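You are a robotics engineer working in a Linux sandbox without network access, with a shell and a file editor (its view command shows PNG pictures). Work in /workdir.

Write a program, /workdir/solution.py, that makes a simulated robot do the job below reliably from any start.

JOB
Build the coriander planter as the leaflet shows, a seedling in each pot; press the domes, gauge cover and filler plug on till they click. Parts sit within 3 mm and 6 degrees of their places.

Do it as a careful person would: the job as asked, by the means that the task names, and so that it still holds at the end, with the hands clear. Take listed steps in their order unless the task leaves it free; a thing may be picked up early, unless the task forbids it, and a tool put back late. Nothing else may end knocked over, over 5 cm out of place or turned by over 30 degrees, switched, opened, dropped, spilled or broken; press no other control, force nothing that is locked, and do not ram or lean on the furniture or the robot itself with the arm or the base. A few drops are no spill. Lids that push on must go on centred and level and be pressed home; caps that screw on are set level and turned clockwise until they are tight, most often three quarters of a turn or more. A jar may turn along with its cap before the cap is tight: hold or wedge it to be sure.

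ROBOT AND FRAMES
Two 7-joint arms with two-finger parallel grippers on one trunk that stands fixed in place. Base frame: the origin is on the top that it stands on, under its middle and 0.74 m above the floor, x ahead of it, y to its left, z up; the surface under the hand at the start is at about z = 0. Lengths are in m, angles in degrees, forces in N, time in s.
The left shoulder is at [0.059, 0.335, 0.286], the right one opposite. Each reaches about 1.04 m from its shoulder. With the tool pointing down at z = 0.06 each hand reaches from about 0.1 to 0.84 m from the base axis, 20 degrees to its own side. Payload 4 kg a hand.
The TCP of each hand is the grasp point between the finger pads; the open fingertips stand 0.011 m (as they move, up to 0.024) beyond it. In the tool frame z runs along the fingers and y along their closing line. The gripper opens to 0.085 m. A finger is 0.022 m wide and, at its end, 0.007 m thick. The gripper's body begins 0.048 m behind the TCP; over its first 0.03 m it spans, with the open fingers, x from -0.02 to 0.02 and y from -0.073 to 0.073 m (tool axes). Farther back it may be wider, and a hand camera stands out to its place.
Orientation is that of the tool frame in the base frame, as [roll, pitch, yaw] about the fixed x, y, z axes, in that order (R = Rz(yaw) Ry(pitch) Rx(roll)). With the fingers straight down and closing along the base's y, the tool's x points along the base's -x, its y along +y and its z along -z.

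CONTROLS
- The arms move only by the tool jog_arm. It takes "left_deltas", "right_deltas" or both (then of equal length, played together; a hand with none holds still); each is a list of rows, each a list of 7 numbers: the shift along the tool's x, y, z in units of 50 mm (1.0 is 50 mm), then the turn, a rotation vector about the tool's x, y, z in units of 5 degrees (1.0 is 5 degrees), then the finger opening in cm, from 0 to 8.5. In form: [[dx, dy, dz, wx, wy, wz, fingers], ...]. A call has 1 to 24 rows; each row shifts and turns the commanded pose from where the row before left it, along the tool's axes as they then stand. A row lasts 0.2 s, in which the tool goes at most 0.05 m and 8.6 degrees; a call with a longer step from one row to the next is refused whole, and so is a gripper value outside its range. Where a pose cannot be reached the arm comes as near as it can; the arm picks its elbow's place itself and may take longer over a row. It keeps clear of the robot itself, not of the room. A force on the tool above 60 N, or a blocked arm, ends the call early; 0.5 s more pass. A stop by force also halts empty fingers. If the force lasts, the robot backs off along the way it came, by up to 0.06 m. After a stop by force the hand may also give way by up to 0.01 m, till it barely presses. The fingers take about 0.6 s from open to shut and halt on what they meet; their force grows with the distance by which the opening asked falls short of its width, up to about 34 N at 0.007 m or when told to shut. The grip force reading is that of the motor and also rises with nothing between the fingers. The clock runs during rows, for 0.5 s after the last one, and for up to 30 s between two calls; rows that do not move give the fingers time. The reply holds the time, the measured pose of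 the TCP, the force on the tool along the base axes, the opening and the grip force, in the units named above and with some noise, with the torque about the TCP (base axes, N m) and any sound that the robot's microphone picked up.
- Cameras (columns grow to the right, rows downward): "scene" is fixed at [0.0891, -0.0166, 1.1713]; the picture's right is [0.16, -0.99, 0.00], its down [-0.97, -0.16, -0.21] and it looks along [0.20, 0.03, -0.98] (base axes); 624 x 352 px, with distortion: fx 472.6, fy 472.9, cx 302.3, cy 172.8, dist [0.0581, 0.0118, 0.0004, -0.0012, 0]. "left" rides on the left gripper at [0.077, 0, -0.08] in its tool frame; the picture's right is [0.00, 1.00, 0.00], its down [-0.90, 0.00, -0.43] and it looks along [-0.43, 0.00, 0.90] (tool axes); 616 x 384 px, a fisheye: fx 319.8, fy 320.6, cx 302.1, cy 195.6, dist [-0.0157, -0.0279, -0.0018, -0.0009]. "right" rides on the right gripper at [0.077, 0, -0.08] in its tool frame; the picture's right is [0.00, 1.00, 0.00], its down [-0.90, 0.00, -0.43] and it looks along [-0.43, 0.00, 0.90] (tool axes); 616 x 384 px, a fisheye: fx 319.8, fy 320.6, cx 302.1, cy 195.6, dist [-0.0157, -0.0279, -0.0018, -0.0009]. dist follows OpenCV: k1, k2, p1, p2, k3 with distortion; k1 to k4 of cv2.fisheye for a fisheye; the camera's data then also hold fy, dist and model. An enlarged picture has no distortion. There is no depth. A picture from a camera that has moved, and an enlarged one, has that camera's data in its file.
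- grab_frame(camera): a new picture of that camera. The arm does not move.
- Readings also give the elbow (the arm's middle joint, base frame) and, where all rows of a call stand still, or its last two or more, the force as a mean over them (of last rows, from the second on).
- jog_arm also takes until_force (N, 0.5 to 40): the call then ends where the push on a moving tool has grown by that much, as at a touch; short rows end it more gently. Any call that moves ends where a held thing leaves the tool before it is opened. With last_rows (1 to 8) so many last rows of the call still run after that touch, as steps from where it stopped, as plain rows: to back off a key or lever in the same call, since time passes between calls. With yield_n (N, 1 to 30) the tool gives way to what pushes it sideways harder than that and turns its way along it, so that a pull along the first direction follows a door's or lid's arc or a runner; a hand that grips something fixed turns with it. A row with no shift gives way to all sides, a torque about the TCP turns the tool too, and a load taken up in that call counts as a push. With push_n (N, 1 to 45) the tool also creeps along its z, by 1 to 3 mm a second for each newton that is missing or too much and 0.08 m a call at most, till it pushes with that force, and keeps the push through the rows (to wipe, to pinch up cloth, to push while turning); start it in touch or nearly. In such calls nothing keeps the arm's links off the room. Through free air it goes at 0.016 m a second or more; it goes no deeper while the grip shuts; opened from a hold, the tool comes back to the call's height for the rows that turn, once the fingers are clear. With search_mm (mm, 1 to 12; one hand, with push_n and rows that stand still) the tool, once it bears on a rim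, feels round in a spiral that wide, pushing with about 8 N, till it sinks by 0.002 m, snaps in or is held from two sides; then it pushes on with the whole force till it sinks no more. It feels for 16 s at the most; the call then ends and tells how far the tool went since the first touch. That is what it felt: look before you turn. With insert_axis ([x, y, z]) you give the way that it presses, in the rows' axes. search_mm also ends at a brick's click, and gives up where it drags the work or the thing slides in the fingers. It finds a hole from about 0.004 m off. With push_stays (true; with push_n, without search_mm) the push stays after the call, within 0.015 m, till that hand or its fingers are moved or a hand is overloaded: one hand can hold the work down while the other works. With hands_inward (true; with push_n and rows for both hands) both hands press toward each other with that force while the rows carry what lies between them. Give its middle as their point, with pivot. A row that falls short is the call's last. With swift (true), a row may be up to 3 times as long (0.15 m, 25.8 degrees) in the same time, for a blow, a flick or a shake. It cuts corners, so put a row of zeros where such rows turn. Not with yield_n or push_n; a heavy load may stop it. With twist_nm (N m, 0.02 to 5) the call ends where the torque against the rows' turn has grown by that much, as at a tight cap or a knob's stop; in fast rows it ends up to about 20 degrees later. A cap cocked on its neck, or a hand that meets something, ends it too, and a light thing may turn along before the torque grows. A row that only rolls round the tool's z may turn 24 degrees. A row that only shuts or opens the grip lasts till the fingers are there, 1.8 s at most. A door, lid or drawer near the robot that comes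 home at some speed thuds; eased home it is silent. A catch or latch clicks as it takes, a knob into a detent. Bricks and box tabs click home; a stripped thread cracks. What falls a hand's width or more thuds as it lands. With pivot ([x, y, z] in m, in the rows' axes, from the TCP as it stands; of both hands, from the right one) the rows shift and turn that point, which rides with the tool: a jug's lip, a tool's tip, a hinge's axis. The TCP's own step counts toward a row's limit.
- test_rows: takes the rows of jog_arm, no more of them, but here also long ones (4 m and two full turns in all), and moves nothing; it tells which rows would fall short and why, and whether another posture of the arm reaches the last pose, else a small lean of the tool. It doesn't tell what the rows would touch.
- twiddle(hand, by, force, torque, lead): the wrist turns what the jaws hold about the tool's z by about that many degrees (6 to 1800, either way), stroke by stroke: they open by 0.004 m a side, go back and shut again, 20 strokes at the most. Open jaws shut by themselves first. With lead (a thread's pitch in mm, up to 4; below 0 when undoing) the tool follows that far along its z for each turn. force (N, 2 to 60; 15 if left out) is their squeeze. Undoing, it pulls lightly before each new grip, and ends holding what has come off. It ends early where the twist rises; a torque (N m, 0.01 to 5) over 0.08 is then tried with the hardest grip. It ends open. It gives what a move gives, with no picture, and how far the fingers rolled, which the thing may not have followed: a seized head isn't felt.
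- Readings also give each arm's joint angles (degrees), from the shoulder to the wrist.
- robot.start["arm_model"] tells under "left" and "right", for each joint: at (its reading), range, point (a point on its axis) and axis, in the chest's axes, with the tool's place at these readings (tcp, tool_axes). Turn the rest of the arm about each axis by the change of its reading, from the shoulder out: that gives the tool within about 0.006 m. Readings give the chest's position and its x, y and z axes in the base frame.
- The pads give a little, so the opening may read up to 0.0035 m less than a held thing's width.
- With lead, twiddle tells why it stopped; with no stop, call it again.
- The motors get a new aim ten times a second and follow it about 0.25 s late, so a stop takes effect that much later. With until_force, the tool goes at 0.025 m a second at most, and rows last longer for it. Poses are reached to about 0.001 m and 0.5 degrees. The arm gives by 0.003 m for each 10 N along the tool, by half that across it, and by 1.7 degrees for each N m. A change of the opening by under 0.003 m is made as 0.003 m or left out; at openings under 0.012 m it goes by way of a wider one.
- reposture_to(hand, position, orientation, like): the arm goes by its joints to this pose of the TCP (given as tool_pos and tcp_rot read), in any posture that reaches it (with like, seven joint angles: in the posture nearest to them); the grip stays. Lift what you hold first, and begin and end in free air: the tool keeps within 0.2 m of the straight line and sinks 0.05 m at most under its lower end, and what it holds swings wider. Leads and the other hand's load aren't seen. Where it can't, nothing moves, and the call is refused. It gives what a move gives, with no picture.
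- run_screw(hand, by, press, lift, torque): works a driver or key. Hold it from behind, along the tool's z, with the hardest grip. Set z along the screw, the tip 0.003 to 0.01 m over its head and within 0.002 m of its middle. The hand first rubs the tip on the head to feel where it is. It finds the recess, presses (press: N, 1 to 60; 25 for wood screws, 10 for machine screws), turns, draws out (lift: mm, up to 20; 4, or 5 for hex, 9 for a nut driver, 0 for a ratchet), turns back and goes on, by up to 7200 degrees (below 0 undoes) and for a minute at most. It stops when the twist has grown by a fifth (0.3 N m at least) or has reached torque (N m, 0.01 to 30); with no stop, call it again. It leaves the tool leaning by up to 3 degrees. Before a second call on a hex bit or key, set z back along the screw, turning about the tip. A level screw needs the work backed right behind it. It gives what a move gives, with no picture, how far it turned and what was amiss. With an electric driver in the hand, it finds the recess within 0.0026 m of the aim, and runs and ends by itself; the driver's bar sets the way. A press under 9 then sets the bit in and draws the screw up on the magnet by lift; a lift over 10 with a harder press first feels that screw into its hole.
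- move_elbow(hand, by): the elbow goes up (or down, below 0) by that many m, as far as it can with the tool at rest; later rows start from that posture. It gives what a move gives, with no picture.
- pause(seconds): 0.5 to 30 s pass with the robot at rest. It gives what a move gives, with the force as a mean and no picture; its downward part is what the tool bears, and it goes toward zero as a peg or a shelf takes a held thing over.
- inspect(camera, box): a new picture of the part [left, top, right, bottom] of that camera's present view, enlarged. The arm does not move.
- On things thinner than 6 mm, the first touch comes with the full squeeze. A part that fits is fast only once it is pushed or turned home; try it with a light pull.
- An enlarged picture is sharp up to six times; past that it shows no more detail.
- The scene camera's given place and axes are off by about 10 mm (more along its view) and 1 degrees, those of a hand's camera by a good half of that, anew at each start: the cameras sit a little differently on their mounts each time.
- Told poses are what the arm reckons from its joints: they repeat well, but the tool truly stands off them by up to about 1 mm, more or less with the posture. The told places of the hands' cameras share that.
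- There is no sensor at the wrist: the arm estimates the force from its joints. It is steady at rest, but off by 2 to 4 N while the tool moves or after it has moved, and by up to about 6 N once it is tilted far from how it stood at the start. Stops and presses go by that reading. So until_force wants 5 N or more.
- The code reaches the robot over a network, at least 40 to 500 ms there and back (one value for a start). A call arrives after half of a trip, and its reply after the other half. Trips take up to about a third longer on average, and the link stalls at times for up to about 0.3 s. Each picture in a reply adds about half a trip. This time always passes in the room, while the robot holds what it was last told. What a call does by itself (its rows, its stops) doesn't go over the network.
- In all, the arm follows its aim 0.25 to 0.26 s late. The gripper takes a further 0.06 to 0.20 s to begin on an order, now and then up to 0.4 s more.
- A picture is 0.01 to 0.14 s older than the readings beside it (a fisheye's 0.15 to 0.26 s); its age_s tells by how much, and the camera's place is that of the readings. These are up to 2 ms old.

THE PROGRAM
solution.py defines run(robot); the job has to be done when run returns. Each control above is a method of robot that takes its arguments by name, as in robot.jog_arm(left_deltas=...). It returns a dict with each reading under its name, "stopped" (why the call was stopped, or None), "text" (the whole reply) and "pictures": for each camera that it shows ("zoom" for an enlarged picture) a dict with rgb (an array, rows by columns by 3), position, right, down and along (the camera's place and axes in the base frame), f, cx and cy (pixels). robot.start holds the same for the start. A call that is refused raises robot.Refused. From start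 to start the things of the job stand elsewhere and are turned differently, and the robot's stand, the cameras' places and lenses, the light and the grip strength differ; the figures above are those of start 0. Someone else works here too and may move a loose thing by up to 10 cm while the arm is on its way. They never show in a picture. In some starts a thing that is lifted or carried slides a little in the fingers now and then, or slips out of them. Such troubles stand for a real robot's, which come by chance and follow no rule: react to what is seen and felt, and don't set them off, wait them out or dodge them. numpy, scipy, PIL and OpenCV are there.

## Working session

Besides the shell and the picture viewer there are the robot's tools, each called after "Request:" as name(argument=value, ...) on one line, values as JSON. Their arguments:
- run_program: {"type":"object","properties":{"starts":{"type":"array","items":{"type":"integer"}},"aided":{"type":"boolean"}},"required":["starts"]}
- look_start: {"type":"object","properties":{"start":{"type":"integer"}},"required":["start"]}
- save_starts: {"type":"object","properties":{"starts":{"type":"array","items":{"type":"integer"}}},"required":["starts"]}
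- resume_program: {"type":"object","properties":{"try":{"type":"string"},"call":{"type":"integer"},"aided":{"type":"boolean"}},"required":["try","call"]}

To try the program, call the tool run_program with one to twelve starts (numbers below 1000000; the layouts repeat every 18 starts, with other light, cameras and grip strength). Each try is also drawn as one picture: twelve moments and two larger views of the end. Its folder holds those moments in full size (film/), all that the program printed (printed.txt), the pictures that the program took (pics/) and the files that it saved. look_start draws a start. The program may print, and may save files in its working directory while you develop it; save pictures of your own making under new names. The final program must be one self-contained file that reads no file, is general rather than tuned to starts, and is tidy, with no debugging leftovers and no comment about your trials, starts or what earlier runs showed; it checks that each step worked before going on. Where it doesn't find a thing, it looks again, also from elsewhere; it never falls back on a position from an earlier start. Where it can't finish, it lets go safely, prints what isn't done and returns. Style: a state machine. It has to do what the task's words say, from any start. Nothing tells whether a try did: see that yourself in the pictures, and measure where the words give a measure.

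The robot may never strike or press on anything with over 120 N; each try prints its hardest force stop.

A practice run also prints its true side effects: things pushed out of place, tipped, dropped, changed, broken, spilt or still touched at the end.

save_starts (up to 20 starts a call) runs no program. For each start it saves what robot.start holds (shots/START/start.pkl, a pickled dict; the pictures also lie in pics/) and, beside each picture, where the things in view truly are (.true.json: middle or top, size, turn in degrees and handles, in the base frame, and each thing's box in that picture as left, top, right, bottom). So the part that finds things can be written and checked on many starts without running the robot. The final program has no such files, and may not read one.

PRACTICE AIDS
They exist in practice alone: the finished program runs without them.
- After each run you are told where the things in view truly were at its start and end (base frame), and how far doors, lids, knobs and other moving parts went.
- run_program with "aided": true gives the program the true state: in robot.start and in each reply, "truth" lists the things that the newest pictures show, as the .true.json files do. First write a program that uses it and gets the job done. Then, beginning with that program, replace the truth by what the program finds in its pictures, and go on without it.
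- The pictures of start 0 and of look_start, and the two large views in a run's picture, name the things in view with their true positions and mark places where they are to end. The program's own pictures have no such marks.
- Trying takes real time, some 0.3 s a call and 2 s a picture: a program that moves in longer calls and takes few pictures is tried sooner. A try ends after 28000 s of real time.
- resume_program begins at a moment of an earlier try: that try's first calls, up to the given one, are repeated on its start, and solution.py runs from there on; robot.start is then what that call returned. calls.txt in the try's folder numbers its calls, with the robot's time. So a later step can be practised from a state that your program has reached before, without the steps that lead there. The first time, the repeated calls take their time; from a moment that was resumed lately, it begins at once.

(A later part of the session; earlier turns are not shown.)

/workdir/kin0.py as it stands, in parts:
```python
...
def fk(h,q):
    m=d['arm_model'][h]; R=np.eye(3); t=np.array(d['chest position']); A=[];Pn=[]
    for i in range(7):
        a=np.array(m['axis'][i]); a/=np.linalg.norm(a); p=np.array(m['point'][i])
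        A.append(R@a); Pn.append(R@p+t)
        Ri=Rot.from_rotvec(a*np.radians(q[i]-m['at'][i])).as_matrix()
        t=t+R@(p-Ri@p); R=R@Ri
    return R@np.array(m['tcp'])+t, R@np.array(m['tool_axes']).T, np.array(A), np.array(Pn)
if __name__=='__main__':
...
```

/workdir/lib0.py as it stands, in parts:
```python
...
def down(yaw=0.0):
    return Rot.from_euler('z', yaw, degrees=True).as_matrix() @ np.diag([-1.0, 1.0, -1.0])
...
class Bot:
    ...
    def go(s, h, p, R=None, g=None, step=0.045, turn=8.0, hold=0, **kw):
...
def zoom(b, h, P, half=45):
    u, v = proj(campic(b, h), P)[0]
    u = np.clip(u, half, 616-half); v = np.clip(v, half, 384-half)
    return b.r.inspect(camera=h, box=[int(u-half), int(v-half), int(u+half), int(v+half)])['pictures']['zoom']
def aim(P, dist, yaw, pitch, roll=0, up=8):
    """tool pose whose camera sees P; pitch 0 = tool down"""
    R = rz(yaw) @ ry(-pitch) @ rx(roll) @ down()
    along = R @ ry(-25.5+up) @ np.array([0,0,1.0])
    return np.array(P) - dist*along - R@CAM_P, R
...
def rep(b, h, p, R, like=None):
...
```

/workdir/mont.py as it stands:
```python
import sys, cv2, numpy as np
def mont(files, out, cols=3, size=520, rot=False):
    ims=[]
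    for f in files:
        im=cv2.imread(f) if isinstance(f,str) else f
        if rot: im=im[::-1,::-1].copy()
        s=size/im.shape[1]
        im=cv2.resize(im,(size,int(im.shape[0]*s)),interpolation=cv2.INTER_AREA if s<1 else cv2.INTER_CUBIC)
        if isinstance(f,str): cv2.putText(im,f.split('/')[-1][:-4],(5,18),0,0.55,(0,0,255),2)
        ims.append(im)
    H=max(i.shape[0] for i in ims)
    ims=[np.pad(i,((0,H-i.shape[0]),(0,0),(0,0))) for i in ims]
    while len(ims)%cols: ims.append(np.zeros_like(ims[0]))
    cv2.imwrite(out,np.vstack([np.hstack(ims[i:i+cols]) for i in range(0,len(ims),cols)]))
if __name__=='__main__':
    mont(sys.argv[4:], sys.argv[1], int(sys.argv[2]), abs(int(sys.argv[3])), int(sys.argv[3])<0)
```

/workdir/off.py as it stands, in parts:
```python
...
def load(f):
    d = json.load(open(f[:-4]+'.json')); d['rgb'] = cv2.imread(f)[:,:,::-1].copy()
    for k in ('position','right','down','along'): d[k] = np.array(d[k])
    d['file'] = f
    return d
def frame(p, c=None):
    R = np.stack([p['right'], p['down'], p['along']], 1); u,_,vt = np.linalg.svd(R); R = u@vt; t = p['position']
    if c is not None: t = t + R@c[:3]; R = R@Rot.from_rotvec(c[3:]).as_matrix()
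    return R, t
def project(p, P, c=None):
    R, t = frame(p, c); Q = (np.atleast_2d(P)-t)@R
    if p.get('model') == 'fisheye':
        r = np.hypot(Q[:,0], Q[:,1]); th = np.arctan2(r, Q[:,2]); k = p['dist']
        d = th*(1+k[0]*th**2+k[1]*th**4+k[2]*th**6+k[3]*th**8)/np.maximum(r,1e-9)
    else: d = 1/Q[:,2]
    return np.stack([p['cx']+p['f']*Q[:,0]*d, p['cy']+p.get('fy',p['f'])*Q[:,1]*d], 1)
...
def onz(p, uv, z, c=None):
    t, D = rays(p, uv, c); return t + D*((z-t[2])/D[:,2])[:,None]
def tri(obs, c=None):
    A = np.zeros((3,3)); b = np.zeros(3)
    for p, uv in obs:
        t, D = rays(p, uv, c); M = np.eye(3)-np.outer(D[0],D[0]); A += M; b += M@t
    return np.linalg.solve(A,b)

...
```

View /workdir/tmp/a.png

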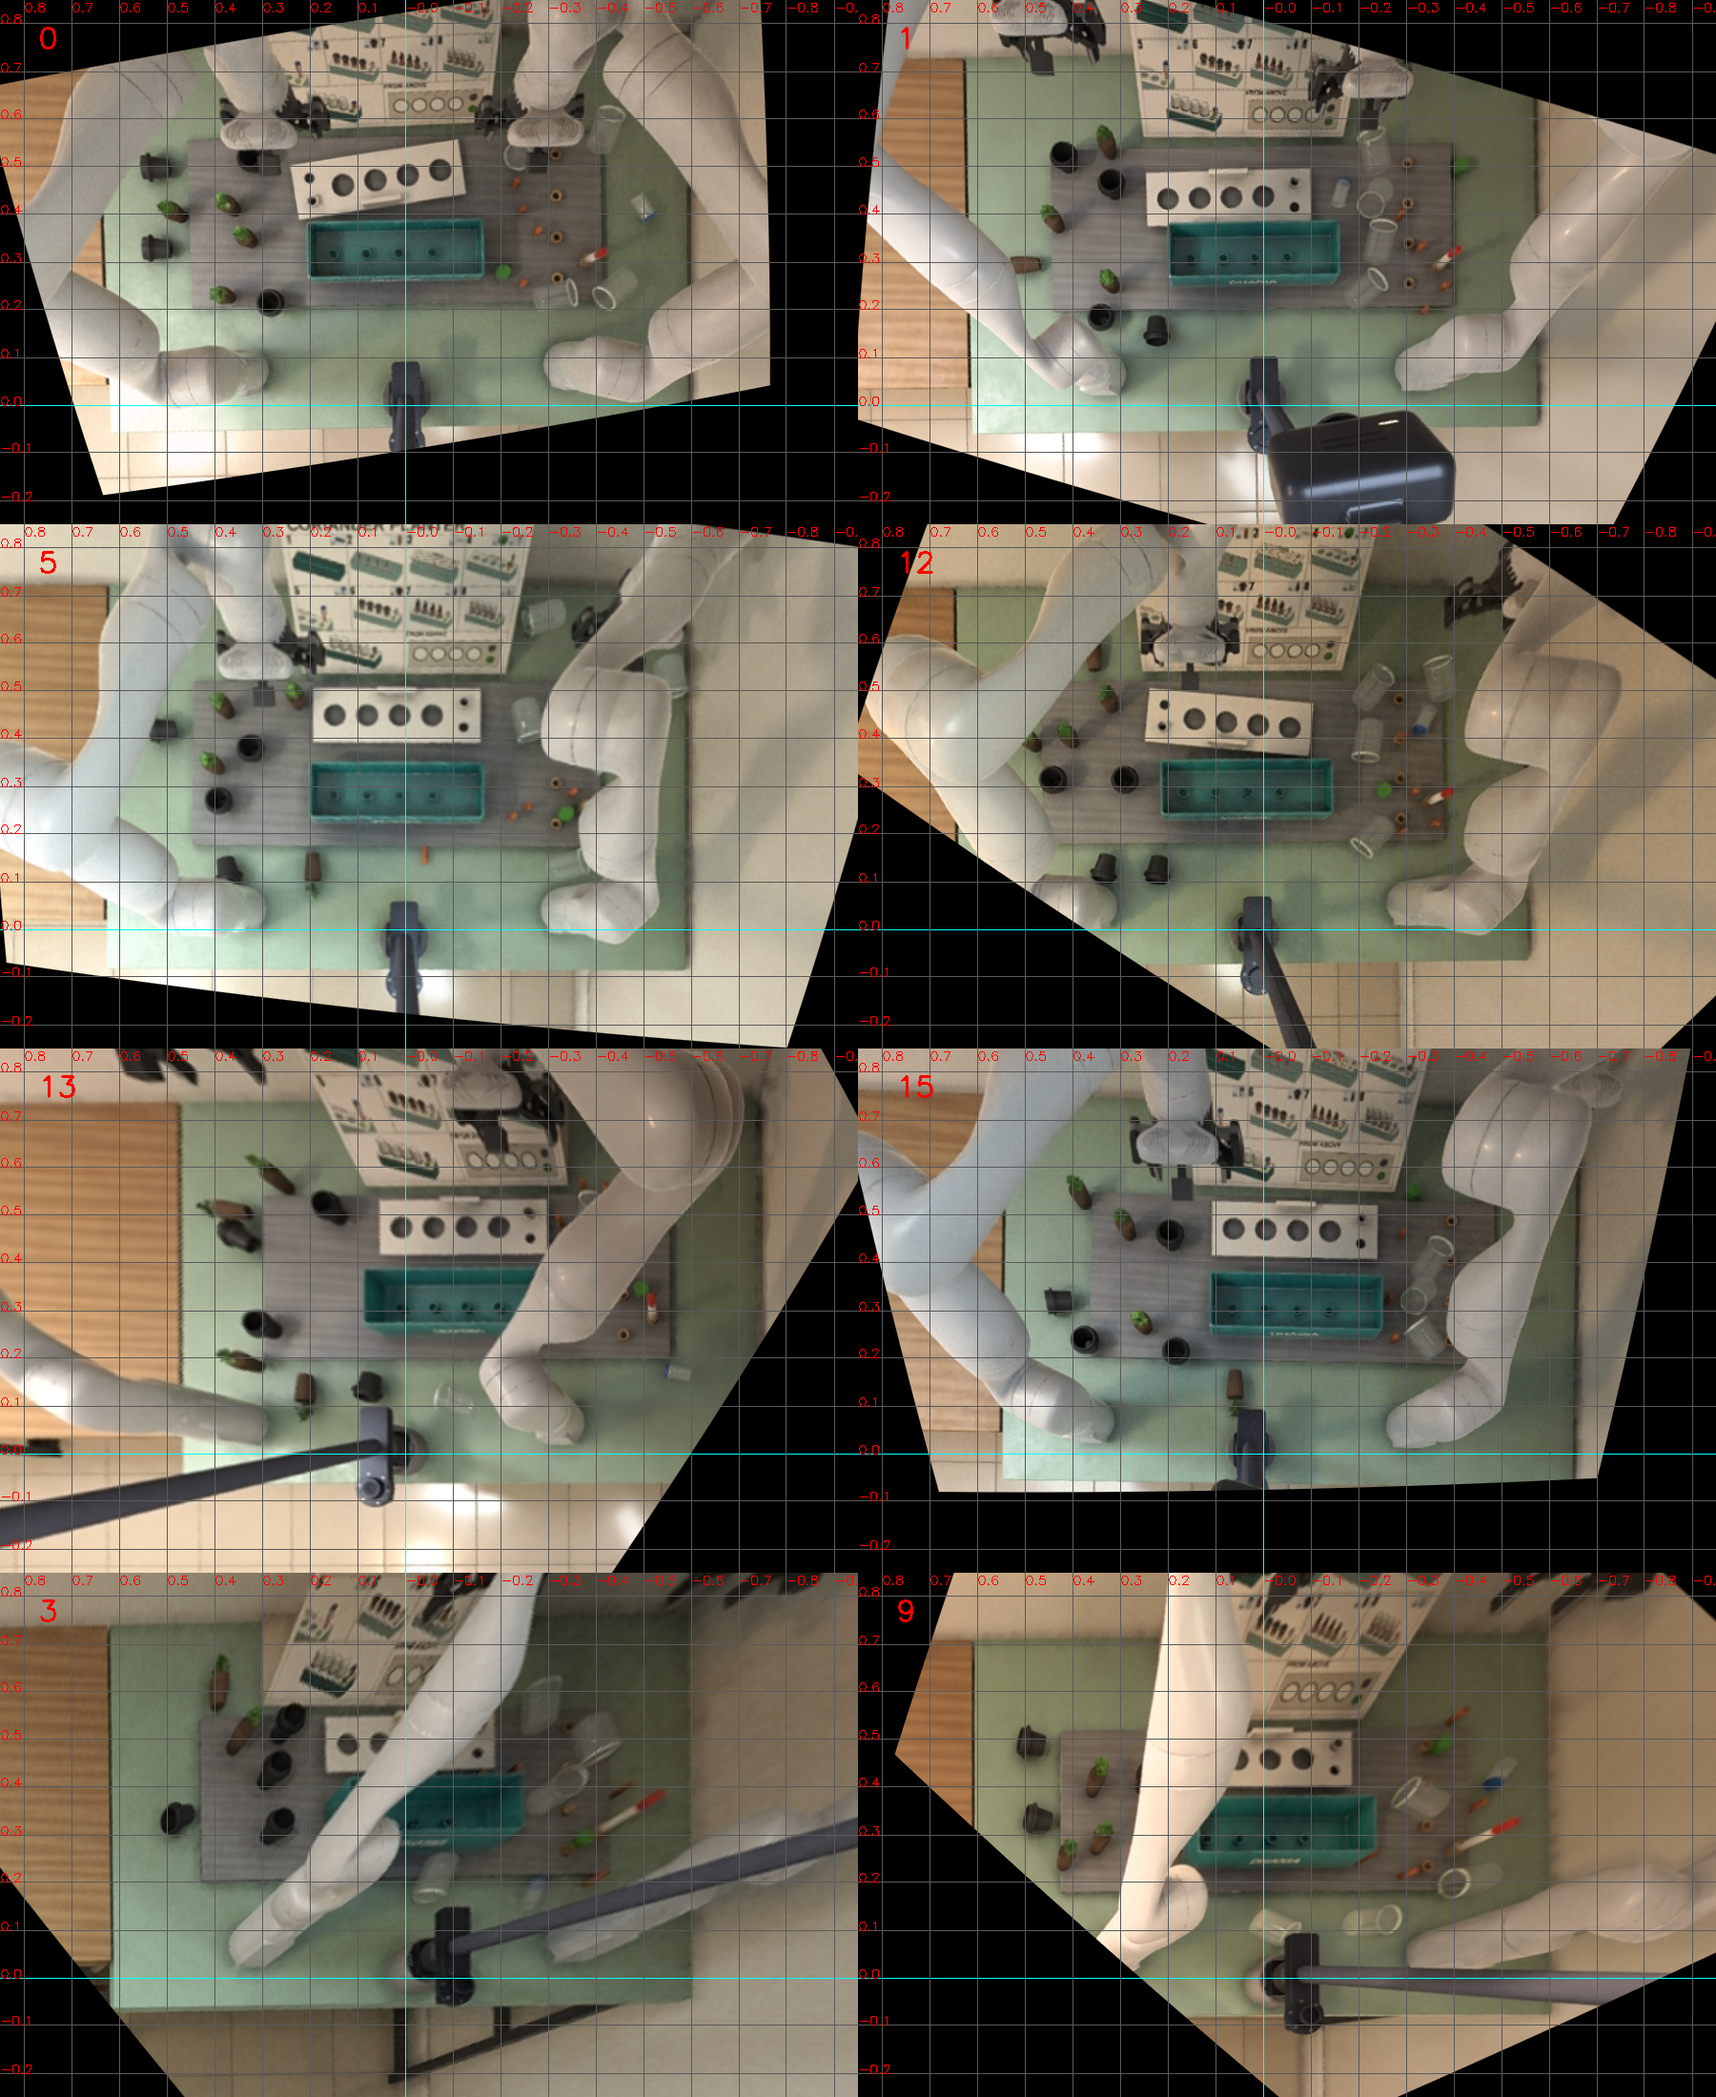

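```bash
cd /workdir; mkdir -p src; cat > src/a_geom.py <<'EOF'
"""Builds the coriander planter of the leaflet with two arms and their hand cameras."""
from dataclasses import dataclass, field

import cv2
import numpy as np
from scipy.optimize import least_squares
from scipy.spatial.transform import Rotation

HANDS = ("left", "right")
EX, EY, UP = np.eye(3)


# ---------------------------------------------------------------- geometry

def unit(v):
    v = np.asarray(v, float)
    return v / np.maximum(np.linalg.norm(v, axis=-1, keepdims=True), 1e-12)


def turn(axis, degrees):
    """Rotation matrices about one axis, for one angle or an array of them."""
    x, y, z = axis
    k = np.array([[0, -z, y], [z, 0, -x], [-y, x, 0]])
    a = np.radians(degrees)[..., None, None]
    return np.eye(3) + np.sin(a) * k + (1 - np.cos(a)) * (k @ k)


def from_rotvec(w):
    return Rotation.from_rotvec(w).as_matrix()


def to_rotvec(R):
    return Rotation.from_matrix(R).as_rotvec()


def angle_between(a, b):
    return float(np.degrees(np.arccos(np.clip(unit(a) @ unit(b), -1, 1))))


def heading(degrees):
    a = np.radians(degrees)
    return np.stack([np.cos(a), np.sin(a), 0 * a], -1)


def frame_about(axis):
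    """A rotation whose third column is the axis."""
    x = unit(np.cross(EY if abs(axis[1]) < 0.9 else EX, axis))
    return np.stack([x, np.cross(axis, x), axis], 1)


def tool_down(yaw):
    """Fingers straight down; the camera, which rides on the tool's +x, looks toward the heading."""
    return turn(UP, yaw) @ np.diag([-1.0, 1.0, -1.0])


@dataclass
class Pose:
    p: np.ndarray
    R: np.ndarray

    def __matmul__(self, other):
        return Pose(self.p + self.R @ other.p, self.R @ other.R)

    def inverse(self):
        return Pose(-self.R.T @ self.p, self.R.T)

    def apply(self, points):
        return np.asarray(points, float) @ self.R.T + self.p

    def local(self, points):
        return (np.asarray(points, float) - self.p) @ self.R

    def shifted(self, by):
        return Pose(self.p + by, self.R)

    def nudged(self, step):
        """Moved by a shift and a rotation vector, both in its own axes."""
        return self @ Pose(np.asarray(step[:3], float), from_rotvec(step[3:6]))

    @property
    def axis(self):
        return self.R[:, 2]


def between(a, b, step, degrees):
    """Poses from a (left out) to b on a straight line, no farther apart than step and degrees."""
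    w = to_rotvec(a.R.T @ b.R)
    n = int(max(1, np.ceil(np.linalg.norm(b.p - a.p) / step), np.ceil(np.degrees(np.linalg.norm(w)) / degrees)))
    return [Pose(a.p + (b.p - a.p) * i / n, a.R @ from_rotvec(w * i / n)) for i in range(1, n + 1)]

EOF
cat > src/b_kin.py <<'EOF'

# ---------------------------------------------------------------- kinematics

def zyz(R):
    """Both sets of z-y-z angles of a stack of rotations, in degrees: shape (..., 2, 3)."""
    a = np.degrees(np.arctan2(R[..., 1, 2], R[..., 0, 2]))
    b = np.degrees(np.arccos(np.clip(R[..., 2, 2], -1, 1)))
    c = np.degrees(np.arctan2(R[..., 2, 1], -R[..., 2, 0]))
    return np.stack([np.stack([a, b, c], -1), np.stack([a + 180, -b, c + 180], -1)], -2)


class Chain:
    """One arm's joints, from the model that the robot tells."""

    def __init__(self, start, hand):
        model = start["arm_model"][hand]
        chest = Pose(np.array(start["chest position"]), np.array(start["chest axes"]).T)
        self.limits = np.array(model["range"])
        self.axes = unit(np.array(model["axis"]) @ chest.R.T)
        self.points = chest.apply(model["point"])
        self.tool = chest @ Pose(np.array(model["tcp"]), Rotation.from_matrix(np.array(model["tool_axes"]).T).as_matrix())
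        p, R, axes, points = self.forward(-np.array(model["at"]))
        self.tool, self.axes, self.points = Pose(p, R), axes, points
        self.signs = np.sign(axes[:, 1] + axes[:, 2])
        self.shoulder = np.array([*points[0, :2], points[1, 2]])
        self.upper, self.fore, self.hand = np.diff([points[1, 2], points[3, 2], points[5, 2], p[2]])

    def forward(self, q):
        """TCP, tool axes, joint axes and joint points for one posture or a stack of them."""
        q = np.asarray(q, float)
        R = np.broadcast_to(np.eye(3), q.shape[:-1] + (3, 3))
        t = np.zeros(q.shape[:-1] + (3,))
        axes, points = [], []
        for i, (axis, point) in enumerate(zip(self.axes, self.points)):
            axes.append(R @ axis)
            points.append(R @ point + t)
            R = R @ turn(axis, q[..., i])
            t = points[-1] - R @ point
        return R @ self.tool.p + t, R @ self.tool.R, np.stack(axes, -2), np.stack(points, -2)

    def pose(self, q):
        return Pose(*self.forward(q)[:2])

    def margin(self, q):
        """Degrees left to the nearest joint limit."""
        return np.minimum(q - self.limits[:, 0], self.limits[:, 1] - q).min(-1)

    def settle(self, q, p, R, rounds=3):
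        """The nearest postures that reach the poses, as the arm itself would take them, and how far they miss."""
        q = np.array(q, float)
        for _ in range(rounds):
            at, axes_at, axes, points = self.forward(q)
            D = R @ np.swapaxes(axes_at, -1, -2)
            w = 0.5 * np.stack([D[..., 2, 1] - D[..., 1, 2], D[..., 0, 2] - D[..., 2, 0], D[..., 1, 0] - D[..., 0, 1]], -1)
            miss = np.concatenate([p - at, w], -1)
            J = np.concatenate([np.cross(axes, at[..., None, :] - points), axes], -1)
            step = J @ np.linalg.solve(np.swapaxes(J, -1, -2) @ J + 1e-5 * np.eye(6), miss[..., None])
            q += np.clip(np.degrees(step[..., 0]), -25, 25)
        return q, np.linalg.norm(miss * [1, 1, 1, 0.2, 0.2, 0.2], axis=-1)

    def follow(self, q, poses):
        """Postures along a line of poses from one posture or a stack, and whether each follows it smoothly."""
        q = np.array(q, float)
        path, good = [], np.ones(q.shape[:-1], bool)
        for pose in poses:
            new, miss = self.settle(q, pose.p, pose.R)
            good &= (miss < 0.001) & (np.abs(new - q).max(-1) < 22)
            path.append(new)
            q = new
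        return np.stack(path, -2), good

    def postures(self, p, R, swivels=np.arange(-90, 91, 15.0)):
        """Rough postures for a stack of poses, shape (poses, choices, 7); NaN where out of reach."""
        line = p - self.hand * R[..., 2] - self.shoulder
        d = np.linalg.norm(line, axis=-1)[:, None, None]
        n = unit(line)[:, None]
        along = (self.upper ** 2 - self.fore ** 2 + d ** 2) / (2 * d)
        off = np.sqrt(np.maximum(self.upper ** 2 - along ** 2, 1e-9))
        up = unit(UP - n * n[..., 2:] + 1e-6)
        s = np.radians(swivels)[:, None]
        upper = unit(along * n + off * (np.cos(s) * up + np.sin(s) * np.cross(n, up)))
        fore = unit(line[:, None] - self.upper * upper)
        hinge = unit(np.cross(upper, fore))
        q = np.zeros((len(p), len(swivels), 2, 2, 7))
        q[..., :3] = zyz(np.stack([np.cross(hinge, upper), hinge, upper], -1))[:, :, :, None]
        q[..., 3] = np.degrees(np.arccos(np.clip((upper * fore).sum(-1), -1, 1)))[:, :, None, None]
        q[..., 4:] = zyz(np.stack([np.cross(hinge, fore), hinge, fore], -2) @ (R @ self.tool.R.T)[:, None])[:, :, None]
        q = (q * self.signs + 180) % 360 - 180
        q[np.abs(along[:, 0, 0]) >= self.upper] = np.nan
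        return q.reshape(len(p), -1, 7)

EOF
cat > explore1.py <<'EOF'
def goto(b, ch, h, p, R):
    Q = ch[h].postures(np.array([p]), np.array([R]))[0]
    q0 = np.array(b.last[h+'_joint angles'])
    path, good = ch[h].follow(q0, between(Pose(*b.cmd[h]), Pose(p, R), 0.03, 6))
    if good and ch[h].margin(path).min() > 6 and np.abs(path[:,1]).max() < 60:
        b.go(h, p, R, hold=1); return True
    m = ch[h].margin(Q); c = np.abs(Q-q0).max(1) + 3*np.abs(Q[:,1]) + 1e4*(~(m>6)); c[np.isnan(c)] = 1e9
    if c.min() > 1e4: print('no ik', p); return False
    q, miss = ch[h].settle(Q[c.argmin()], p, R, 5)
    return rep(b, h, p, R, q)
def views(b, ch, h, P, lst, half):
    for yaw, pitch, dist in lst:
        p, R = aim(P, dist, yaw, pitch)
        if goto(b, ch, h, p, R): zoom(b, h, P, half)
def run(robot):
    b = Bot(robot); ch = {h: Chain(robot.start, h) for h in HANDS}
    b.go('right', [0.40, -0.35, 0.35], down())
    views(b, ch, 'left', [0.424,0.491,0.023], [(0,-17,0.2),(0,25,0.25),(60,20,0.25)], 55)
    views(b, ch, 'left', [0.379,0.306,0.038], [(0,-17,0.22),(0,5,0.22),(0,30,0.3)], 55)
    views(b, ch, 'left', [0.481,0.216,0.059], [(0,-17,0.25),(0,35,0.33)], 55)
    views(b, ch, 'left', [0.128,0.185,0.018], [(-90,-17,0.25)], 75)
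    views(b, ch, 'left', [0.3,0.015,0.05], [(-90,-17,0.38),(-90,10,0.38),(0,-17,0.38),(0,10,0.38)], 160)
    goto(b, ch, 'left', np.array([0.4,0.35,0.35]), down())
    views(b, ch, 'right', [0.443,-0.248,0.038], [(0,-17,0.22),(0,20,0.28),(70,10,0.25)], 75)
    views(b, ch, 'right', [0.355,-0.39,0.025], [(0,-17,0.2),(-50,15,0.25)], 55)
    views(b, ch, 'right', [0.26,-0.35,0.06], [(-90,40,0.3),(-90,0,0.3), (-140,40,0.3)], 75)
    views(b, ch, 'right', [0.25,-0.33,0.02], [(-90,42,0.28), (-140,42,0.28)], 35)
    goto(b, ch, 'right', np.array([0.4,-0.05,0.36]), down())
    for yaw in (0, 90):
        for g in (8.5, 5, 1.2):
            b.go('right', np.array([0.4,-0.05,0.36]), down(yaw), g=g, hold=3)
            p, R = aim([0.4,-0.05,0.45], 0.4, -90, 90-17.5)
            if goto(b, ch, 'left', p, R): zoom(b, 'left', [0.4,-0.05,0.45], 110)
EOF
cat lib0.py src/a_geom.py src/b_kin.py explore1.py > solution.py; python3 - <<'EOF'
import sys; sys.path.insert(0,'/workdir')
exec(open('/workdir/solution.py').read())
d=pickle.load(open('/workdir/shots/5/start.pkl','rb'))
for h in HANDS:
    c=Chain(d,h); q=np.array(d[h+'_joint angles']); P=c.pose(q); print(P.p, d[h+'_tool_pos'], c.signs, c.shoulder, c.upper,c.fore,c.hand)
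    Q=c.postures(P.p[None],P.R[None])[0]; print(np.abs(c.forward(Q)[0]-P.p).max(), np.abs(c.forward(Q)[1]-P.R).max(), np.abs(Q-q).max(1).min())
EOF
```

```text
[0.41801688 0.19288397 0.33323162] [0.4177, 0.1926, 0.3329] [-1.  1.  1.  1.  1.  1.  1.] [0.0602 0.3302 0.2859] 0.4207636718599789 0.31443899776929773 0.30950000559274815
0.023170584569045083 0.0004125128534875458 21.799578748245654
[ 0.49917269 -0.3354099   0.24439465] [0.4992, -0.3357, 0.2443] [ 1.  1. -1.  1. -1.  1. -1.] [ 0.0602 -0.3298  0.2859] 0.4207322716690763 0.31441298813414553 0.3095001792725087
0.024788150585121904 0.0002329591972443951 8.283570535298935
```

Request:
run_program(starts=[5])

```text
start 5: the program ran to its end; ended at 117 s after 63 calls; force stops 0; side effects: none; picture: runs/006_start5/film.png
truly, at the start (base frame, m): planter deck middle [0.455, 0.015, 0.028], turned -90.0 degrees; clay wick middle [0.268, -0.25, 0.03], turned 36.0 degrees; plant pot middle [0.137, 0.357, 0.023], turned -84.0 degrees; coriander seedling middle [0.128, 0.185, 0.018], turned 91.0 degrees; clay wick middle [0.172, -0.044, 0.006], turned 90.0 degrees; plant pot middle [0.424, 0.491, 0.023], turned -3.0 degrees; coriander seedling middle [0.462, 0.36, 0.059], turned 52.0 degrees; clay wick middle [0.248, -0.22, 0.03], turned -139.0 degrees; plant pot middle [0.379, 0.306, 0.038], turned 160.0 degrees; coriander seedling middle [0.347, 0.38, 0.059], turned 180.0 degrees; clay wick middle [0.297, -0.339, 0.03], turned 75.0 degrees; plant pot middle [0.275, 0.369, 0.038], turned 92.0 degrees; coriander seedling middle [0.481, 0.216, 0.059], turned -177.0 degrees; gauge float middle [0.27, -0.37, 0.067], turned -90.0 degrees; plant dome middle [0.443, -0.248, 0.038], turned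 103.0 degrees; plant dome middle [0.148, -0.33, 0.026], turned -160.0 degrees
truly, at the end (base frame, m): planter deck middle [0.455, 0.015, 0.028], turned -90.0 degrees; clay wick middle [0.268, -0.25, 0.03], turned 36.0 degrees; plant pot middle [0.137, 0.357, 0.023], turned -84.0 degrees; coriander seedling middle [0.128, 0.185, 0.018], turned 91.0 degrees; clay wick middle [0.172, -0.044, 0.006], turned 90.0 degrees; plant pot middle [0.424, 0.491, 0.023], turned -3.0 degrees; coriander seedling middle [0.462, 0.36, 0.059], turned 52.0 degrees; clay wick middle [0.248, -0.22, 0.03], turned -139.0 degrees; plant pot middle [0.379, 0.306, 0.038], turned 160.0 degrees; coriander seedling middle [0.347, 0.38, 0.059], turned 180.0 degrees; clay wick middle [0.297, -0.339, 0.03], turned 75.0 degrees; plant pot middle [0.275, 0.369, 0.038], turned 92.0 degrees; coriander seedling middle [0.481, 0.216, 0.059], turned -177.0 degrees; gauge float middle [0.27, -0.37, 0.067], turned -90.0 degrees; plant dome middle [0.443, -0.248, 0.038], turned 103.0 degrees; plant dome middle [0.148, -0.33, 0.026], turned -160.0 degrees
 0.4, -0.1] gap 0.0853 []
right rep [ 0.26   -0.2074  0.2094] err [-0.2 -0.5  0.2] 0.1 None [58.3, 22.6, 0.4, 113.8, -159.9, -79.6, -158.0] dt 8.7
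right rep [ 0.26   -0.3368  0.2661] err [-0.3 -0.3 -0.1] 0.22 None [62.3, -22.4, 44.2, 126.3, -163.6, -70.8, -116.0] dt 3.0
right rep [ 0.3692 -0.2583  0.2094] err [-0.3  0.1 -0.4] 0.22 None [36.4, 36.5, 21.3, 90.1, 3.2, 92.2, 24.1] dt 11.5
right go [ 0.25   -0.1995  0.1542] err [-0.6 -0.2 -0.3] 0.39 None [66.0, 30.9, 7.3, 116.2, 17.9, 71.2, 19.7] F [1.7, -0.2, 0.8] gap 0.0853 []
right go [ 0.35   -0.2461  0.1542] err [ 0.  -0.1  0.1] 0.08 None [38.3, 41.6, 20.3, 94.4, 1.2, 85.6, 21.4] F [0.7, 1.3, 0.6] gap 0.0853 []
right go [ 0.4  -0.05  0.36] err [-0.6  0.   0.2] 0.3 None [29.2, 18.3, -15.0, 75.3, 4.9, 87.0, 136.1] F [-0.1, 0.3, 0.9] gap 0.0853 []
right go [ 0.4  -0.05  0.36] err [-0.6 -0.1  0.3] 0.3 None [29.2, 18.3, -15.0, 75.3, 4.9, 87.0, 136.1] F [-0.1, 0.5, 0.9] gap 0.0853 []
left go [0.4    0.2505 0.4994] err [-0.3 -0.   0. ] 0.32 None [105.2, -19.9, 126.3, 95.7, 129.0, -101.0, 112.3] F [-0.8, 1.4, -2.2] gap 0.0853 []
right go [ 0.4  -0.05  0.36] err [-0.7 -0.1  0.3] 0.3 None [29.2, 18.3, -15.0, 75.3, 4.9, 87.0, 136.1] F [0.0, 0.4, 0.9] gap 0.05 []
left go [0.4    0.2505 0.4994] err [-0.2  0.1 -0.2] 0.21 None [105.2, -19.9, 126.3, 95.7, 128.9, -101.0, 112.2] F [-0.7, 1.3, -2.1] gap 0.0853 []
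right go [ 0.4  -0.05  0.36] err [-0.7 -0.1  0.2] 0.3 None [29.2, 18.3, -15.0, 75.4, 4.9, 87.0, 136.1] F [-0.1, 0.5, 1.0] gap 0.012 []
left go [0.4    0.2505 0.4994] err [-0.2  0.1 -0.2] 0.21 None [105.2, -19.9, 126.3, 95.7, 128.9, -101.0, 112.2] F [-0.8, 1.2, -2.2] gap 0.0853 []
right go [ 0.4  -0.05  0.36] err [-0.5  0.  -0.4] 3.0 None [2.9, 57.2, -113.0, 74.4, 60.7, 117.4, 175.5] F [-0.8, -0.2, 1.3] gap 0.0853 []
left go [0.4    0.2505 0.4994] err [-0.2  0.2 -0.2] 0.21 None [105.2, -19.9, 126.3, 95.7, 128.9, -101.0, 112.2] F [-0.8, 1.3, -2.2] gap 0.0853 []
right go [ 0.4  -0.05  0.36] err [-1.   0.3 -0.2] 2.9 None [3.0, 57.1, -112.9, 74.4, 60.6, 117.4, 175.5] F [-0.9, -0.3, 1.2] gap 0.05 []
left go [0.4    0.2505 0.4994] err [-0.2  0.1 -0.2] 0.21 None [105.2, -19.9, 126.3, 95.7, 128.9, -101.0, 112.2] F [-0.8, 1.4, -2.2] gap 0.0853 []
right go [ 0.4  -0.05  0.36] err [-0.9  0.3 -0.2] 2.9 None [3.0, 57.1, -112.9, 74.4, 60.6, 117.4, 175.5] F [-0.7, -0.2, 1.3] gap 0.012 []
left go [0.4    0.2505 0.4994] err [-0.2  0.1 -0.2] 0.21 None [105.2, -19.9, 126.3, 95.7, 128.9, -101.0, 112.2] F [-0.8, 1.3, -2.3] gap 0.0853 []
```

```bash
cd /workdir; grep -v "go \[" runs/006_start5/printed.txt | cut -c1-200; Z=$(ls runs/006_start5/pics/*zoom.png); python3 mont.py tmp/a.png 5 390 $(echo "$Z" | head -15);  python3 mont.py tmp/b.png 5 390 $(echo "$Z" | tail -n +16)
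```

```text
left rep [0.4725 0.491  0.124 ] err [-0.1  0.2 -0.3] 0.12 None [-47.2, 54.8, -57.7, 84.1, 43.0, 84.3, 163.3] dt 3.0
no ik [0.26450076 0.306      0.20989503]
no ik [0.32815422 0.216      0.23852449]
left rep [ 0.3    -0.0319  0.331 ] err [ 0.3 -0.5  0.1] 0.28 None [87.0, 32.4, 46.9, 68.3, 169.0, -100.1, 46.5] dt 10.4
left rep [0.3    0.1007 0.3217] err [ 0.4 -0.  -0.7] 0.16 None [129.4, 13.0, 110.3, 107.2, 157.7, -75.2, 76.3] dt 3.7
left rep [0.3469 0.015  0.331 ] err [ 0.2 -0.1  0. ] 0.22 None [56.7, 26.4, 28.1, 72.5, 159.4, -98.8, -29.8] dt 6.3
left rep [0.2143 0.015  0.3217] err [-0.4  0.3 -0.3] 0.1 None [146.2, 20.0, 98.0, 102.8, 167.2, -73.6, -45.9] dt 4.9
left rep [0.4  0.35 0.35] err [ 0.1 -0.3  0. ] 0.22 None [69.5, 16.8, 94.6, 96.2, 163.1, -85.2, 26.7] dt 4.6
right rep [ 0.3723 -0.248   0.2113] err [-0.4 -0.1 -0.4] 0.14 None [109.9, 23.8, 114.3, 134.5, -36.2, 40.0, -152.6] dt 4.0
right rep [ 0.26   -0.2074  0.2094] err [-0.2 -0.5  0.2] 0.1 None [58.3, 22.6, 0.4, 113.8, -159.9, -79.6, -158.0] dt 8.7
right rep [ 0.26   -0.3368  0.2661] err [-0.3 -0.3 -0.1] 0.22 None [62.3, -22.4, 44.2, 126.3, -163.6, -70.8, -116.0] dt 3.0
right rep [ 0.3692 -0.2583  0.2094] err [-0.3  0.1 -0.4] 0.22 None [36.4, 36.5, 21.3, 90.1, 3.2, 92.2, 24.1] dt 11.5
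```

View /workdir/tmp/a.png

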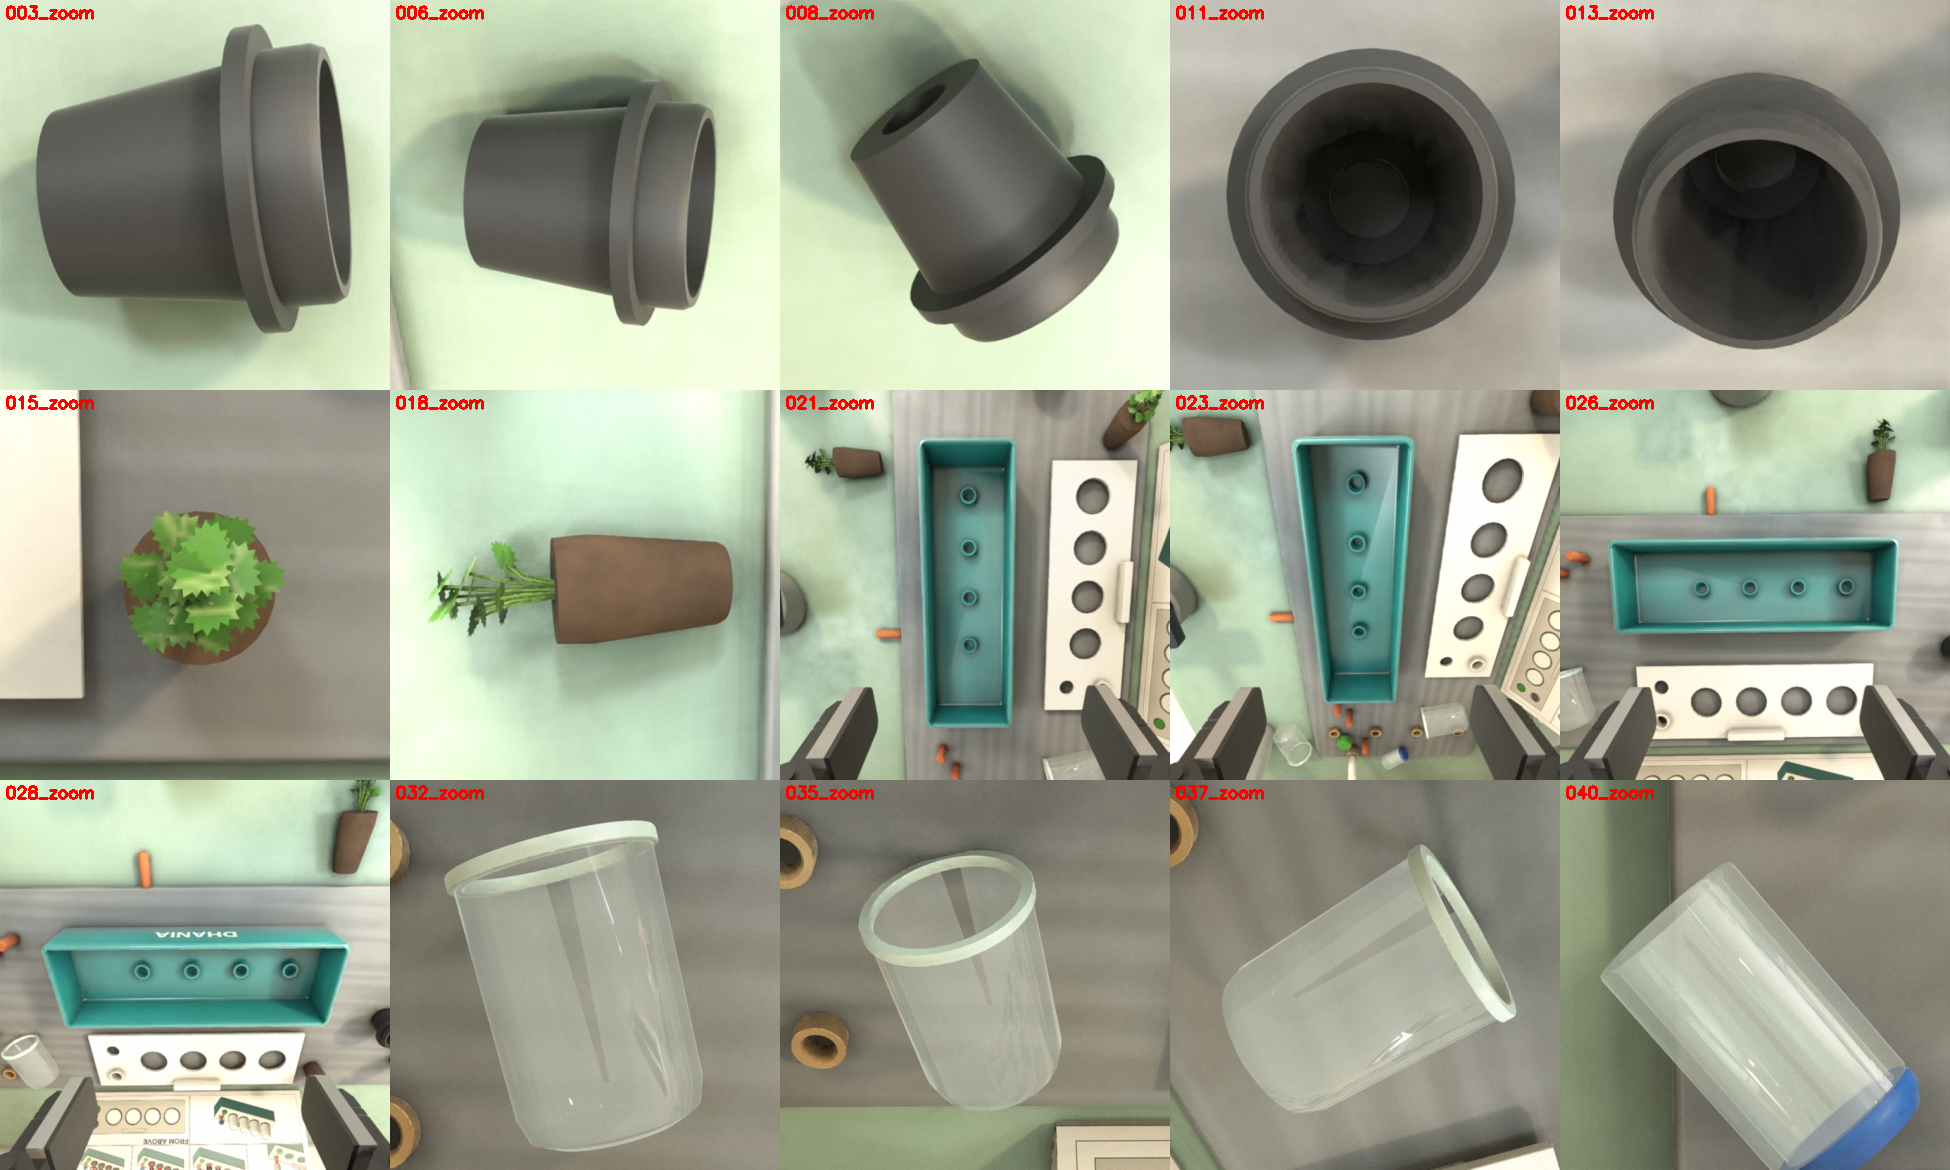

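View /workdir/tmp/b.png

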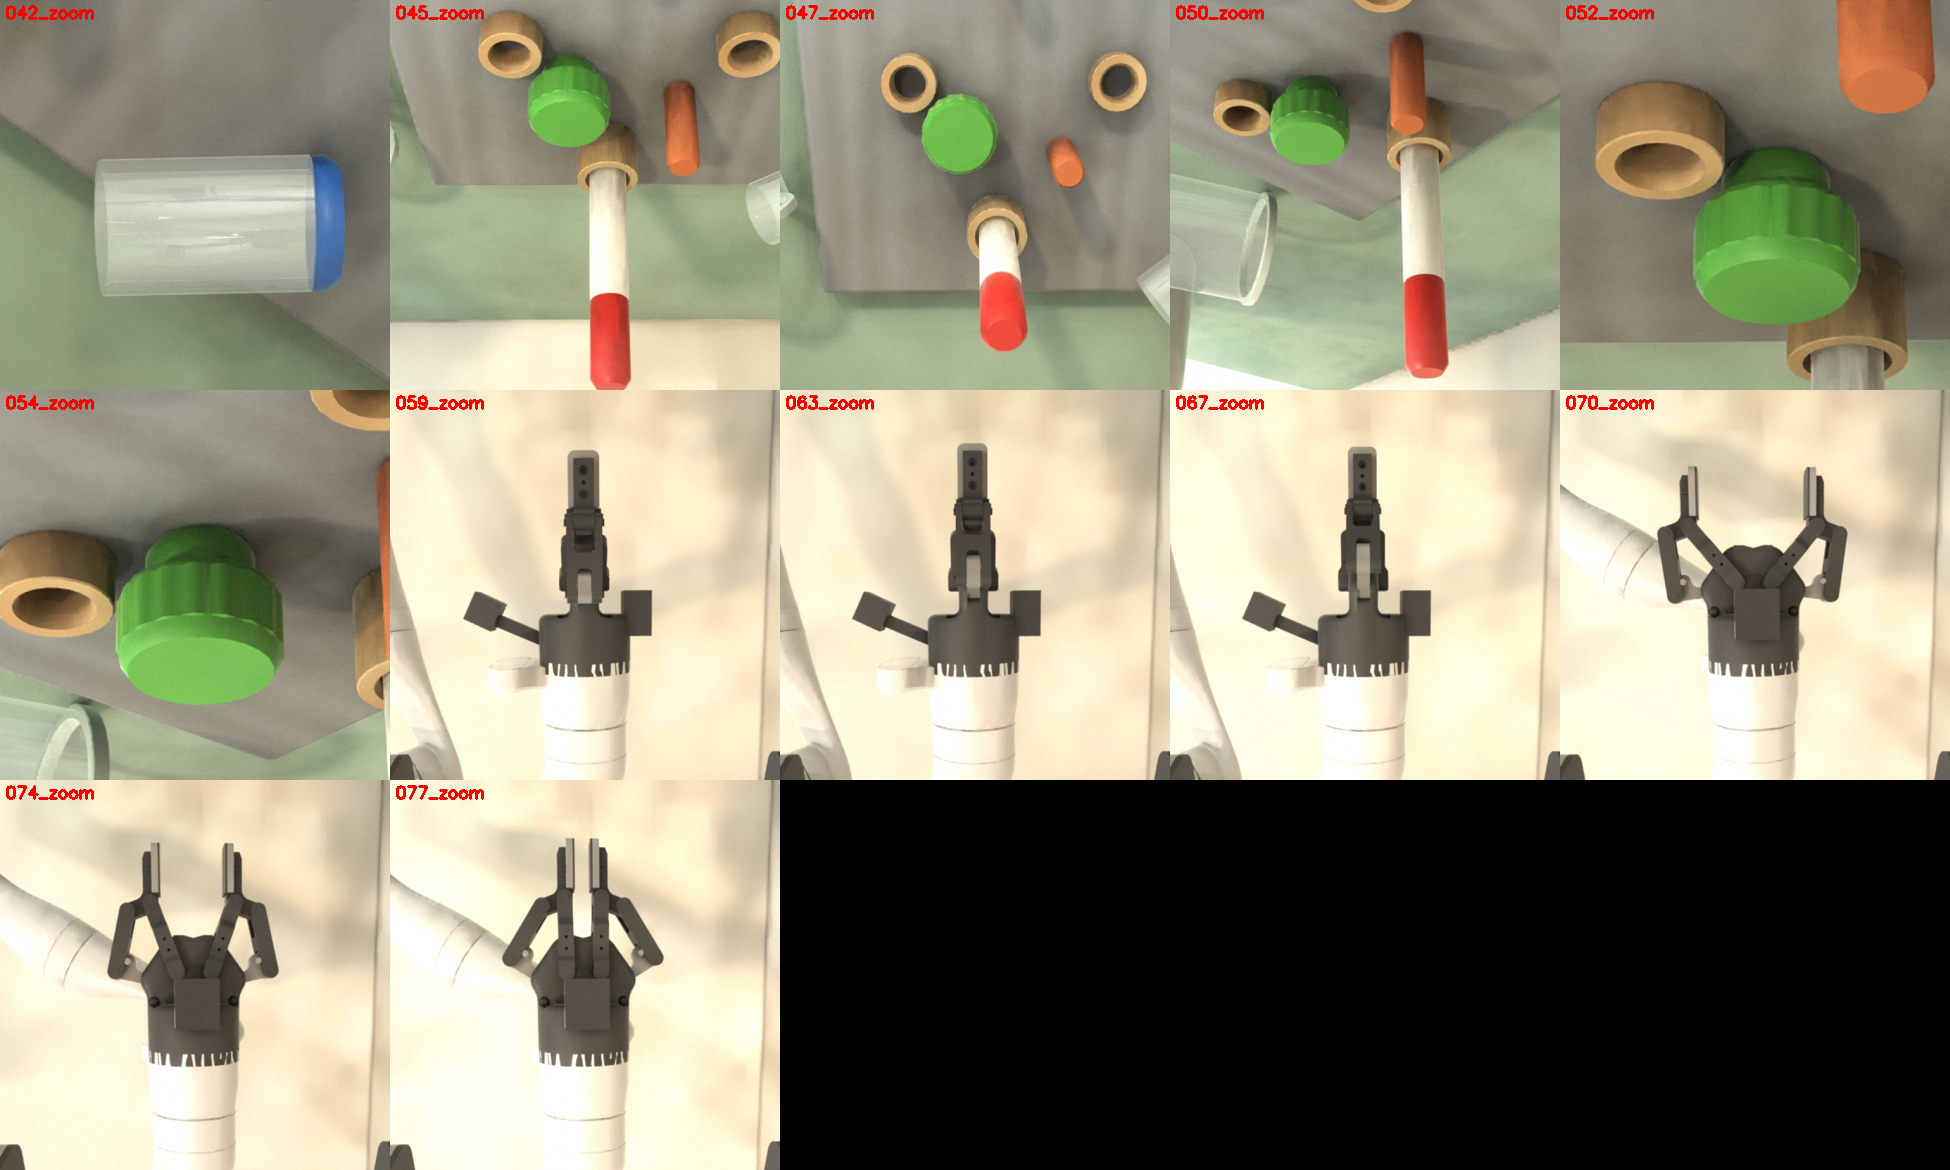

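```bash
cd /workdir; cat >> off.py <<'EOF'

def rect(p, c, o, ex, ey, xr, yr, s=8, grid=5):
    xs=np.arange(xr[0],xr[1],1/s); ys=np.arange(yr[1],yr[0],-1/s)
    X,Y=np.meshgrid(xs,ys); P=np.array(o)+(X.reshape(-1,1)*np.array(ex)+Y.reshape(-1,1)*np.array(ey))/1000
    uv=project(p,P,c).reshape(len(ys),len(xs),2).astype(np.float32)
    im=cv2.remap(p['rgb'][:,:,::-1].copy(),uv[...,0],uv[...,1],cv2.INTER_CUBIC); ov=im.copy()
    for x in range(int(np.ceil(xr[0]/grid))*grid,xr[1],grid):
        u=int(round((x-xr[0])*s)); cv2.line(ov,(u,0),(u,9999),(255,255,0),1)
    for y in range(int(np.ceil(yr[0]/grid))*grid,yr[1],grid):
        v=int(round((yr[1]-y)*s)); cv2.line(ov,(0,v),(9999,v),(255,255,0),1)
    im=cv2.addWeighted(im,0.75,ov,0.25,0)
    for x in range(int(np.ceil(xr[0]/grid/2))*grid*2,xr[1],grid*2): cv2.putText(im,str(x),(int((x-xr[0])*s)-8,12),0,0.4,(0,0,255),1)
    for y in range(int(np.ceil(yr[0]/grid/2))*grid*2,yr[1],grid*2): cv2.putText(im,str(y),(0,int((yr[1]-y)*s)+4),0,0.4,(0,0,255),1)
    return im
def rectax(p,c,o,a,hr,r,s=8):
    a=np.array(a,float); a/=np.linalg.norm(a); e=np.cross(a,frame(p,c)[1]-o); e/=np.linalg.norm(e)
    return rect(p,c,o,e,a,(-r,r),hr,s)
EOF
cat > m1.py <<'EOF'
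from off import *
import pickle
from mont import mont
C=pickle.load(open('cal5.pkl','rb')); L,R=C['left'],C['right']
g=lambda n: load(f'runs/006_start5/pics/{n:03d}_zoom.png')
k=616/390
def ax(obsA,obsB,c):
    A=tri([(g(n),np.array(u)*k) for n,u in obsA],c); B=tri([(g(n),np.array(u)*k) for n,u in obsB],c); a=(B-A)/np.linalg.norm(B-A)
    print(np.round(A,4),np.round(B,4),np.round(a,3),np.linalg.norm(B-A)); return A,a
ims=[]
t=np.radians(77); a=np.array([np.sin(t)*np.sin(np.radians(-3))*-1, np.sin(t)*np.cos(np.radians(-3)), np.cos(t)])
A,a=ax([(3,(62,202)),(6,(90,191)),(8,(134,109))],[(3,(335,170)),(6,(311,208))],L)
ims.append(rectax(g(3),L,A,a,(-10,62),36))
A,a=ax([(32,(162,76)),(35,(168,122)),(37,(297,153))],[(32,(220,345)),(35,(216,290)),(37,(95,272))],R)
ims.append(rectax(g(32),R,A,a,(-10,86),36))
A,a=ax([(40,(107,138)),(42,(103,228))],[(40,(315,345)),(42,(342,222))],R)
ims.append(rectax(g(42),R,A,a,(-10,62),36))
A=onz(g(18),np.array([335,192])*k,0.013,L)[0]; B=onz(g(18),np.array([165,199])*k,0.018,L)[0]; print(A,B)
ims.append(rectax(g(18),L,A,B-A,(-10,100),36))
A=tri([(g(n),np.array(u)*k) for n,u in ((47,(180,135)),(52,(216,288)),(54,(200,281)))],R); print(A); A[2]=0.012
ims.append(rectax(g(54),R,A,(0,0,1),(-15,45),36))
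ims.append(rectax(g(50),R,np.array([0.27,-0.37,0.012]),(0,0,1),(-5,115),36))
mont(ims[:3],'tmp/a.png',3,576); mont(ims[3:],'tmp/b.png',3,576)
ims=[]
for n,ex in ((59,(1,0,0)),(70,(1,0,0)),(74,(1,0,0)),(77,(1,0,0))):
    ims.append(rect(g(n),L,(0.3993,-0.05,0.3602),ex,(0,0,-1),(-110,110),(-220,35),2.2,10))
mont(ims,'tmp/c.png',4,484)
EOF
python3 m1.py
```

```text
[0.4251 0.4654 0.0191] [0.42   0.5161 0.0308] [-0.098  0.97   0.223] 0.05228034262146079
[ 0.4066 -0.2545  0.0375] [ 0.4783 -0.2386  0.0395] [0.976 0.217 0.028] 0.07346271554933859
[ 0.3413 -0.4028  0.0278] [ 0.3769 -0.3667  0.0324] [0.699 0.709 0.091] 0.05095576562650525
[0.17408962 0.18725682 0.013     ] [0.11768587 0.18520535 0.018     ]
[ 0.25539917 -0.32676549  0.03606547]
```

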